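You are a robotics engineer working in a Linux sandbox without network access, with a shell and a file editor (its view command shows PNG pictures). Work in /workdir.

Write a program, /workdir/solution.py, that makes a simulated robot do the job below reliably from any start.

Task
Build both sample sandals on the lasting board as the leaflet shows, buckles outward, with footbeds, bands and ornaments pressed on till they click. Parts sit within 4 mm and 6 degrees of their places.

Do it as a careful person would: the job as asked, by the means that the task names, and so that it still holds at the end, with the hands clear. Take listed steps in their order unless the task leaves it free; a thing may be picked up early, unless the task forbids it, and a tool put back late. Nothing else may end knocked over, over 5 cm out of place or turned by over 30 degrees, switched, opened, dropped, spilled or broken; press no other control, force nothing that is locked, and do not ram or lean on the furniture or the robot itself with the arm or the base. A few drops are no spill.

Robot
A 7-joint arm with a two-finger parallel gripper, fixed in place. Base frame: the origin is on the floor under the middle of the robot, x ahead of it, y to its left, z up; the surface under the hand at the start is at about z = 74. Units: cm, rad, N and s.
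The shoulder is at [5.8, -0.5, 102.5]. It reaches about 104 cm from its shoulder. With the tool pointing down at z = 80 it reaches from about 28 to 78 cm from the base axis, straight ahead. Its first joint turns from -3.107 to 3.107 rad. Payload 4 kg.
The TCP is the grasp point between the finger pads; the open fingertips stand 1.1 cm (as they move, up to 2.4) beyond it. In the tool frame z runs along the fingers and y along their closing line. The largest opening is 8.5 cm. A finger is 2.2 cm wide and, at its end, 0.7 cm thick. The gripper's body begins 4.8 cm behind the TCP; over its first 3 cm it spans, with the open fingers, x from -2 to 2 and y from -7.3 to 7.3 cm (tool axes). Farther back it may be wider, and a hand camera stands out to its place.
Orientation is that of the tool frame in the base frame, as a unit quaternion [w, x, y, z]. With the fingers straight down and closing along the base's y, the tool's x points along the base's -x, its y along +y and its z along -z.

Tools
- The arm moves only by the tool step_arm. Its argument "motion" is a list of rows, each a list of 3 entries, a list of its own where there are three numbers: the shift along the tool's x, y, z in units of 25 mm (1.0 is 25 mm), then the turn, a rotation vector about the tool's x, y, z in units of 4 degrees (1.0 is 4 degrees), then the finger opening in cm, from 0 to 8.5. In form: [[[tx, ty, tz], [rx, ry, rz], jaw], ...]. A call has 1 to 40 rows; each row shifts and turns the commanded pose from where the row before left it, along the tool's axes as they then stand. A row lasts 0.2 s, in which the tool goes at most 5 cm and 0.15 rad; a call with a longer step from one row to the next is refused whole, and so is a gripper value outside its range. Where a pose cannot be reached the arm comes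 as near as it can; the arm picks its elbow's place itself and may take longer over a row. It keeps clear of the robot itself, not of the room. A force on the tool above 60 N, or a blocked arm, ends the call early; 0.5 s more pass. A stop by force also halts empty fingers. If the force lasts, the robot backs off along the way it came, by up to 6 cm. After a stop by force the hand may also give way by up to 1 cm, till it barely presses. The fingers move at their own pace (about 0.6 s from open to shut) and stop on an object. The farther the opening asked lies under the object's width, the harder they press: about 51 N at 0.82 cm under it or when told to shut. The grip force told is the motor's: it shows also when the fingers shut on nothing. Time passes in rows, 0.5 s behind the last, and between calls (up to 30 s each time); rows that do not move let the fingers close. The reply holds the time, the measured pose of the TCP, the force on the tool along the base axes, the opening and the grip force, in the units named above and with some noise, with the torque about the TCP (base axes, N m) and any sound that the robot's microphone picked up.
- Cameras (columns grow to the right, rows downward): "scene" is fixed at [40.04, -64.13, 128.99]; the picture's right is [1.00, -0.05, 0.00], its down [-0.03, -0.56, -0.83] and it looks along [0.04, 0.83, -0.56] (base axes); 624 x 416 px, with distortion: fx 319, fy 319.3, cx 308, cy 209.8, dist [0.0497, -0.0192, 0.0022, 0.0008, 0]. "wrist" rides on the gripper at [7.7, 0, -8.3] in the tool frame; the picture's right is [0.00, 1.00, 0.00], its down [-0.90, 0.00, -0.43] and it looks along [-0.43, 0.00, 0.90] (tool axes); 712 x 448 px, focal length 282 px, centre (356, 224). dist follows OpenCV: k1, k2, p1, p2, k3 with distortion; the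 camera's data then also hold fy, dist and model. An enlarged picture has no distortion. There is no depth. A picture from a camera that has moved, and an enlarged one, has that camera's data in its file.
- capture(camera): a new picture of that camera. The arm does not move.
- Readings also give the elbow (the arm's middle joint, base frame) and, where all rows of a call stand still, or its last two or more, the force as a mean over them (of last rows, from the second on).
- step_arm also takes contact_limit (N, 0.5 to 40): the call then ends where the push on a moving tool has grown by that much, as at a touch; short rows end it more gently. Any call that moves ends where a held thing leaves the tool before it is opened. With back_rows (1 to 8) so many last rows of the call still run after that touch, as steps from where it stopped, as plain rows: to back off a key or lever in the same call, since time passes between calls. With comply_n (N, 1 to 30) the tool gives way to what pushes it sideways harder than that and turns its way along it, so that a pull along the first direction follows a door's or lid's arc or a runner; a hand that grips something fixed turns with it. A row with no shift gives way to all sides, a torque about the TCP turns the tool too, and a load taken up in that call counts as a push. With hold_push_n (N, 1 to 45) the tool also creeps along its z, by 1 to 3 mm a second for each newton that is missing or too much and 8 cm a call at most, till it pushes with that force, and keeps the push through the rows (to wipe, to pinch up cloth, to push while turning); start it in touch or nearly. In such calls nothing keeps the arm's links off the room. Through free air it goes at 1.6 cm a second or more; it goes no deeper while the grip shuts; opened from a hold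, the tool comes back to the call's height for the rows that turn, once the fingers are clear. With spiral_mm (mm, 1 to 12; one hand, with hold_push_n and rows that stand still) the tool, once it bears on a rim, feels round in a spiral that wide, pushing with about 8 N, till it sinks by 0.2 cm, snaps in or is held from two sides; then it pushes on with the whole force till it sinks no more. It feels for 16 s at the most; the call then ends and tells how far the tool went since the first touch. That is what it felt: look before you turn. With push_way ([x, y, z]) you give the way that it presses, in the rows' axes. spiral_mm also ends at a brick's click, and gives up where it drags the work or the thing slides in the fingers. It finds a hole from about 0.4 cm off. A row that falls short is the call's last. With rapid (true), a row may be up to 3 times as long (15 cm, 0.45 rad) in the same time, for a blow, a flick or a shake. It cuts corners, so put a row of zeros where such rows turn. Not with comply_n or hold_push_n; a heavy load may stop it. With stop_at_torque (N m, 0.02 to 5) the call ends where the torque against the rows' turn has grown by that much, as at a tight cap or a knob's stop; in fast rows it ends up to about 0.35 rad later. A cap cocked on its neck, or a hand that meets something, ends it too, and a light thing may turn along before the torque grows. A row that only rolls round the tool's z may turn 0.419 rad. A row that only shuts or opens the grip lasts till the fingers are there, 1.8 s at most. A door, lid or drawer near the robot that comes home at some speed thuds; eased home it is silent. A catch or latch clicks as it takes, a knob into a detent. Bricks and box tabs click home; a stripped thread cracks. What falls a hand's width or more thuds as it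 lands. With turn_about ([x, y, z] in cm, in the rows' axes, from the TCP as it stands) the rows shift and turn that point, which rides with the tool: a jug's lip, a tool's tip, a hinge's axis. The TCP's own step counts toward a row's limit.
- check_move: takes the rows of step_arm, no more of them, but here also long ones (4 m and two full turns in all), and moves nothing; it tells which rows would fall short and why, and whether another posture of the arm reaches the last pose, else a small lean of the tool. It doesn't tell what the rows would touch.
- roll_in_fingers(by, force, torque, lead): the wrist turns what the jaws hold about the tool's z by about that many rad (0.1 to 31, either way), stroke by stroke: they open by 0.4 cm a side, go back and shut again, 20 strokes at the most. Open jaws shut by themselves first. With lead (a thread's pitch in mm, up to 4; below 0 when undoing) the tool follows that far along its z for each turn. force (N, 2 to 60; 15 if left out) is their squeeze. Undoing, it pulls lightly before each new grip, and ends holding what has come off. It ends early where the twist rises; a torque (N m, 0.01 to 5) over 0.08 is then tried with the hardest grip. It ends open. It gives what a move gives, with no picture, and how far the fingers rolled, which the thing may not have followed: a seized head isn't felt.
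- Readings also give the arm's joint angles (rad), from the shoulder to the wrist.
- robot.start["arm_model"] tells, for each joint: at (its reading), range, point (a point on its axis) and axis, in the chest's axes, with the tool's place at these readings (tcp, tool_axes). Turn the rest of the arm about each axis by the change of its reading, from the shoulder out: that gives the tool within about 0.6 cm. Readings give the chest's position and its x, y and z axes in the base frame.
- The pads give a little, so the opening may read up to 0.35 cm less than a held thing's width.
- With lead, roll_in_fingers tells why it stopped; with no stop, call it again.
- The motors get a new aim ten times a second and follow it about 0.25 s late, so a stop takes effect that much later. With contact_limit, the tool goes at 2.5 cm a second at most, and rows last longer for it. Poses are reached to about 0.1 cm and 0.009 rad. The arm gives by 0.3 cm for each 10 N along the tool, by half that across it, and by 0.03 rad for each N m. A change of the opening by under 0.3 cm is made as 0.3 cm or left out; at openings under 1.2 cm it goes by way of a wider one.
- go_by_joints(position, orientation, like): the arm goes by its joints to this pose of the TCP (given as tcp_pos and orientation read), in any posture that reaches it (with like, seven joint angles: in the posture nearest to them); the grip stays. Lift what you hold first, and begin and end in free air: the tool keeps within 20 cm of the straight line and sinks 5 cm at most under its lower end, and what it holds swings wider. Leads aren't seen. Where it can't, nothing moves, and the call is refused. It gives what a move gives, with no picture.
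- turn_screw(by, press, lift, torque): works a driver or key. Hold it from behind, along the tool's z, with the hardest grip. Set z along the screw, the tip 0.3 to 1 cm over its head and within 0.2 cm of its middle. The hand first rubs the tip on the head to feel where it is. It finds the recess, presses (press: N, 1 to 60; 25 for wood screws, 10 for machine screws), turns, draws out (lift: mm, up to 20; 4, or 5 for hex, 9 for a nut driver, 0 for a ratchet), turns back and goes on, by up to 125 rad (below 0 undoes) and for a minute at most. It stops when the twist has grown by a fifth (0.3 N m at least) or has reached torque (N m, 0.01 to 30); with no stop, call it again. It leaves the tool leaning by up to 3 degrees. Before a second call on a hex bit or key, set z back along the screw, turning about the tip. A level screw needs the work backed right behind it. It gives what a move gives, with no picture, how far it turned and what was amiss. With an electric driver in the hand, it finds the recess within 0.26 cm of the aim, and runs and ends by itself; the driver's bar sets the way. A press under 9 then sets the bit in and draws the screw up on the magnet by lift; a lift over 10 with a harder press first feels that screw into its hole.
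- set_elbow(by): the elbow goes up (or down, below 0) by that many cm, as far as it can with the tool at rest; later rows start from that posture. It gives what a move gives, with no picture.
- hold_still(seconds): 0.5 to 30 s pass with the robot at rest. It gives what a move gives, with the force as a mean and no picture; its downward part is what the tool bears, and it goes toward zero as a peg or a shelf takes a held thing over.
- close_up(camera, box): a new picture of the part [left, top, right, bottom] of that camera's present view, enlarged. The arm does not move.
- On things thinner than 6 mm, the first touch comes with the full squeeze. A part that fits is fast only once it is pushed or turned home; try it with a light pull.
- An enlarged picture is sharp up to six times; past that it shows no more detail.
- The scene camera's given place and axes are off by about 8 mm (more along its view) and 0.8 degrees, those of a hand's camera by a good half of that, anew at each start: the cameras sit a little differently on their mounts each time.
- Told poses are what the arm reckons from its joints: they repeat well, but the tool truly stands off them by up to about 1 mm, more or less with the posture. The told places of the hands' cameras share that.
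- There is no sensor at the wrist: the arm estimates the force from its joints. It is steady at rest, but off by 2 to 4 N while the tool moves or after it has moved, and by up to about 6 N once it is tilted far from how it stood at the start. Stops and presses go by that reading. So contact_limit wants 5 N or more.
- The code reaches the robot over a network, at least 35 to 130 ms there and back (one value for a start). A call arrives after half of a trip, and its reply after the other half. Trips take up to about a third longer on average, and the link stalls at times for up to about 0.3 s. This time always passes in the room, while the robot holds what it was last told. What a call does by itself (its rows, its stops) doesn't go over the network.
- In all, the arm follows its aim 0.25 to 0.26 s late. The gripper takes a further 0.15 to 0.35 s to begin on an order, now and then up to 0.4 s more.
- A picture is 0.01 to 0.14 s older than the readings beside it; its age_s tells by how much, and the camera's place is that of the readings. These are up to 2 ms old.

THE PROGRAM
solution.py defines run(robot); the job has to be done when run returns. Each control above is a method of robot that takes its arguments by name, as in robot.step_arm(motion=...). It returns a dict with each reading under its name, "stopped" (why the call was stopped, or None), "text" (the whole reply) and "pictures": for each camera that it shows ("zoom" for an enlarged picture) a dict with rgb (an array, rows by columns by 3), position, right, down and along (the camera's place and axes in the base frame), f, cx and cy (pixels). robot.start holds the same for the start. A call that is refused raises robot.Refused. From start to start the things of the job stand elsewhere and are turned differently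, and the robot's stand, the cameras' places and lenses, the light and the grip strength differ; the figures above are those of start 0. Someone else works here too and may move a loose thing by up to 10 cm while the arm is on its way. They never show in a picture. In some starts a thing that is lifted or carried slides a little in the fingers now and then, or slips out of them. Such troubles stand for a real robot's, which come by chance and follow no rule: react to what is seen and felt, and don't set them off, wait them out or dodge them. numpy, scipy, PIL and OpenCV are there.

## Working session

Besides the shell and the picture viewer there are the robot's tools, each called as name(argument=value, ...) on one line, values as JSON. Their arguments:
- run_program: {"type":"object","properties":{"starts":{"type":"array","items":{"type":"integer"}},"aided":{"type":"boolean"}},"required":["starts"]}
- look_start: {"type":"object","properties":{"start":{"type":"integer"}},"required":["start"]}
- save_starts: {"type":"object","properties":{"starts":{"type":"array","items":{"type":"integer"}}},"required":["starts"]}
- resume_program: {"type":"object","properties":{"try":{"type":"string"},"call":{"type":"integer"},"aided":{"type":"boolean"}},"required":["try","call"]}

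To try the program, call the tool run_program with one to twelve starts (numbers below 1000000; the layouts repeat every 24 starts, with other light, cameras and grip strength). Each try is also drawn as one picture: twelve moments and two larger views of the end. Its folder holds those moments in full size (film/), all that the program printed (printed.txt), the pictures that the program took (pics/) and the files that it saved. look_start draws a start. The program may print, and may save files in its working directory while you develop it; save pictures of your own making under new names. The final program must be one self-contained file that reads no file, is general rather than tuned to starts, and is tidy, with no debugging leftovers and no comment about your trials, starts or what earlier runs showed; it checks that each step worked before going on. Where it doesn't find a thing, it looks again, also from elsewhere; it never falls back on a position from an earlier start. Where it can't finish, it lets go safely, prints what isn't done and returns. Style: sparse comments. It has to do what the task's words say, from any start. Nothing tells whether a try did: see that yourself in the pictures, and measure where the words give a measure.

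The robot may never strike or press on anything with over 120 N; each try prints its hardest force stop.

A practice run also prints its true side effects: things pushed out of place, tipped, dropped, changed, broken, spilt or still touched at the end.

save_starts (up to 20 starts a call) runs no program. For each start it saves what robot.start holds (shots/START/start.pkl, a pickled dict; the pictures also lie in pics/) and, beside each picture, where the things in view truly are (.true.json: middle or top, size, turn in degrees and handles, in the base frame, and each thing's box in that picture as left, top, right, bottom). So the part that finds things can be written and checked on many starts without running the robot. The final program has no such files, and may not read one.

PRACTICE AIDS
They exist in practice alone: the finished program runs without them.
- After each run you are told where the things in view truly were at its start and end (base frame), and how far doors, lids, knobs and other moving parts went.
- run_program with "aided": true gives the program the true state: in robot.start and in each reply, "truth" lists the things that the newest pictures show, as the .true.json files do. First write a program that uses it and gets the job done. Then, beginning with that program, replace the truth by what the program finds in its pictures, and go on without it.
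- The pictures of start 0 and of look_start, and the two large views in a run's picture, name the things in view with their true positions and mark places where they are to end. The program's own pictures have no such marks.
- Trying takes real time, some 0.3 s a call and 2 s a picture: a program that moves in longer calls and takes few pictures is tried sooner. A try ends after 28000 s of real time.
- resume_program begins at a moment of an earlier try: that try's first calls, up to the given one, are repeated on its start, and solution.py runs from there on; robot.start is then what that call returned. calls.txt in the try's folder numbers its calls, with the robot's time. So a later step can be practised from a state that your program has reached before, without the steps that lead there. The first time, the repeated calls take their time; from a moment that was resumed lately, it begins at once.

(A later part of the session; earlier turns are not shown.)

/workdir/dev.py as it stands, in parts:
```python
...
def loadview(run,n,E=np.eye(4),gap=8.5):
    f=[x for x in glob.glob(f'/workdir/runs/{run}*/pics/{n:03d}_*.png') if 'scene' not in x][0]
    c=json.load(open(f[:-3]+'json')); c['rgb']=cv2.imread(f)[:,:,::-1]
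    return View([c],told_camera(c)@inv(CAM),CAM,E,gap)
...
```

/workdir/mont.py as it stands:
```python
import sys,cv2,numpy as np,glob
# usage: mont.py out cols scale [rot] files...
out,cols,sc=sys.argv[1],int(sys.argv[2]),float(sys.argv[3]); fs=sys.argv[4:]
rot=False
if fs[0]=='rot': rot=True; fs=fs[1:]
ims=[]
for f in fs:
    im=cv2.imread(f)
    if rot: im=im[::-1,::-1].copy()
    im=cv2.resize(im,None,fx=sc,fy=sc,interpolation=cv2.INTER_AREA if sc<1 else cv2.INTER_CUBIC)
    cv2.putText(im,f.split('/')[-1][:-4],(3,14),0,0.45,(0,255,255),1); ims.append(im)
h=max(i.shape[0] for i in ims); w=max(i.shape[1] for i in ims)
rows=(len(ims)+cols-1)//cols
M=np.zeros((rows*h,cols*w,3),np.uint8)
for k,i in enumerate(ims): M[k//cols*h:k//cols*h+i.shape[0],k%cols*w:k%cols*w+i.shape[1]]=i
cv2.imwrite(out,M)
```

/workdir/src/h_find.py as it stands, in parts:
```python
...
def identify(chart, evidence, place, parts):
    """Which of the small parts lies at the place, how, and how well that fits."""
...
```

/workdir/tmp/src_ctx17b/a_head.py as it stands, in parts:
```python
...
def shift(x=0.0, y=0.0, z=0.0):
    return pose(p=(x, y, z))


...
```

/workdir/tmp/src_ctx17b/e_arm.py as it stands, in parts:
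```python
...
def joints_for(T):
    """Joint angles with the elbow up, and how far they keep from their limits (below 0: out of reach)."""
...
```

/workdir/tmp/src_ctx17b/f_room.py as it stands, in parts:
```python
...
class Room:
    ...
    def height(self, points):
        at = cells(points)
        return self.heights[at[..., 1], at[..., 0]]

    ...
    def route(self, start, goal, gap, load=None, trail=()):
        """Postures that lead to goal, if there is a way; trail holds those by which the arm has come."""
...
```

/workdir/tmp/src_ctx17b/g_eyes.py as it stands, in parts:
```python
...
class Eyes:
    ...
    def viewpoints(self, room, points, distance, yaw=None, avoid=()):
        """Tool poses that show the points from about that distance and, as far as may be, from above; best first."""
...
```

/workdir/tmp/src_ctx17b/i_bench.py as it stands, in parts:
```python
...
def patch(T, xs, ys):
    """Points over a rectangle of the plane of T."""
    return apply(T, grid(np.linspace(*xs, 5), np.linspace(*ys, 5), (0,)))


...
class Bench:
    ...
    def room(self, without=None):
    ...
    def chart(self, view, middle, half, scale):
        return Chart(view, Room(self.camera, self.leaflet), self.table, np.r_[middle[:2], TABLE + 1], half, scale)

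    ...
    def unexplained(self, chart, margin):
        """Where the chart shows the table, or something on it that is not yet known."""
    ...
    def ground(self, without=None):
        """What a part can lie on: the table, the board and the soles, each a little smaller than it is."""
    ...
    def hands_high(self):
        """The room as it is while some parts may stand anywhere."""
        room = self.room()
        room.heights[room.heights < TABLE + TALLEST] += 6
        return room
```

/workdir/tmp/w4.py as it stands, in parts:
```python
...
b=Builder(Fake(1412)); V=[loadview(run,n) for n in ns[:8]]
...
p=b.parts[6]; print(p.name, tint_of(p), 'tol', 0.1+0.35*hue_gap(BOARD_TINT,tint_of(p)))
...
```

```bash
cd /workdir; sed -i '/^for n in (318/,$d' tmp/w4.py; cat >> tmp/w4.py <<'E'
if __name__=='__main__':
  for n in (322,330,382,384):
    v=loadview(run,n,b.eyes.correction); place=np.array([74.5,13.2,75]); chart=b.chart(v,place,7,10)
    ev=b.unexplained(chart,.1)&~chart.bare
    part,T,share=identify(chart,ev,place,b.small_parts)
    print(n,'zoom',round(v.f/282,2),part and part.name,None if T is None else (T[:3,3].round(1),round(T[2,2],2)),round(share,2))
  for n in (324,326,328,334,340,363,365,367,369): print(n,round(loadview(run,n).f/282,2),loadview(run,n).camera[:3,3].round())
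  b.arm.gap=8.5
  place=np.array([74.5,13.2,75]); radius=p.size/2+3.5
  area=patch(shift(*place[:2],b.ground().height(place)+1),*[(-radius,radius)]*2); v=loadview(run,384,b.eyes.correction)
  b.arm.joints=joints_for(v.tool)[0]; room=b.room()
  for t in b.eyes.viewpoints(b.hands_high(),area,20+radius,avoid=[v]):
      print((t@b.eyes.mount)[:3,3].round(), room.route(b.arm.joints,joints_for(t)[0],8.5,None,[]) is not None)
E
timeout 300 python3 tmp/w4.py
```

```text
[ 4.813  0.152 -0.124]
[61.904 28.341 74.   ]
left instep band (-0.49, -0.42, -0.58) tol 0.41842787644928325
322 zoom 2.38 left buckle band (array([74.6, 13.2, 74. ]), np.float64(1.0)) 0.77
330 zoom 3.04 left buckle band (array([74.3, 13.2, 74. ]), np.float64(1.0)) 0.49
382 zoom 2.42 left buckle band (array([74.4, 13.5, 74. ]), np.float64(1.0)) 0.58
384 zoom 2.25 left buckle band (array([74.4, 13.2, 74. ]), np.float64(1.0)) 0.56
324 3.5 [ 52.  10. 100.]
326 4.66 [ 56.  18. 105.]
328 2.22 [ 42.  43. 102.]
334 3.02 [ 42.  -3. 101.]
340 2.83 [ 39.  73. 102.]
363 2.25 [ 64.  22. 106.]
365 2.59 [ 58.  32. 104.]
367 2.61 [ 69.  13. 103.]
369 3.57 [ 64.  22. 122.]
[69. 23. 99.] True
[62. 13. 98.] True
[74. -1. 98.] True
[ 65.  18. 106.] True
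```

```bash
cd /workdir; cmp solution.py runs/086_start1419/solution.py && echo "solution.py is the tested file"; grep -n "open(\|pickle\|DEV\|imread\|imwrite" solution.py; python3 - <<'E'
import cv2
ims=[cv2.imread(f'runs/086_start{n}/film.png')[600:,:640] for n in (1416,1419)]
cv2.imwrite('tmp/a.png',cv2.hconcat(ims))
E
P=$(ls runs/086_start1416/pics/*_zoom.png | tail -1); Q=$(ls runs/086_start1419/pics/*_zoom.png | tail -1); python3 mont.py tmp/a.png 2 0.9 $P $Q
```

```text
solution.py is the tested file
```

View /workdir/tmp/a.png

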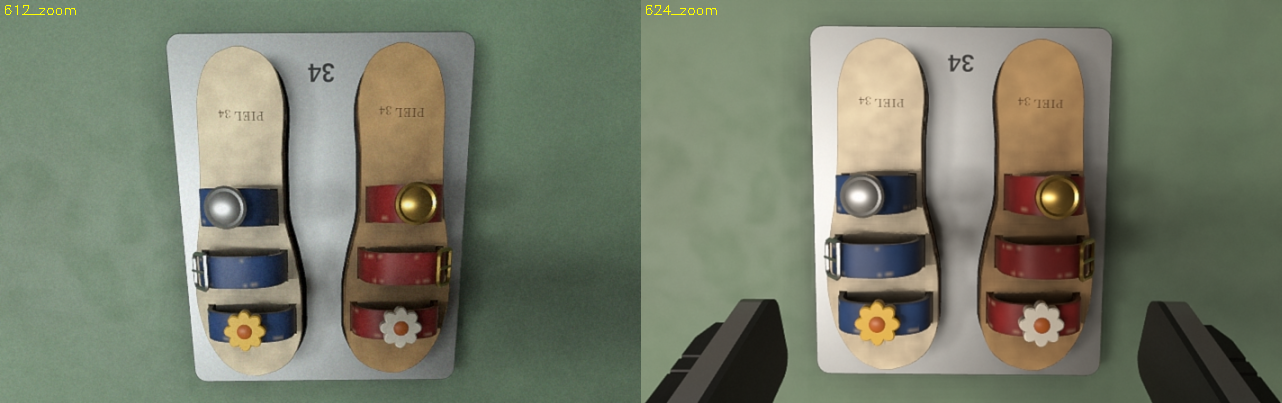

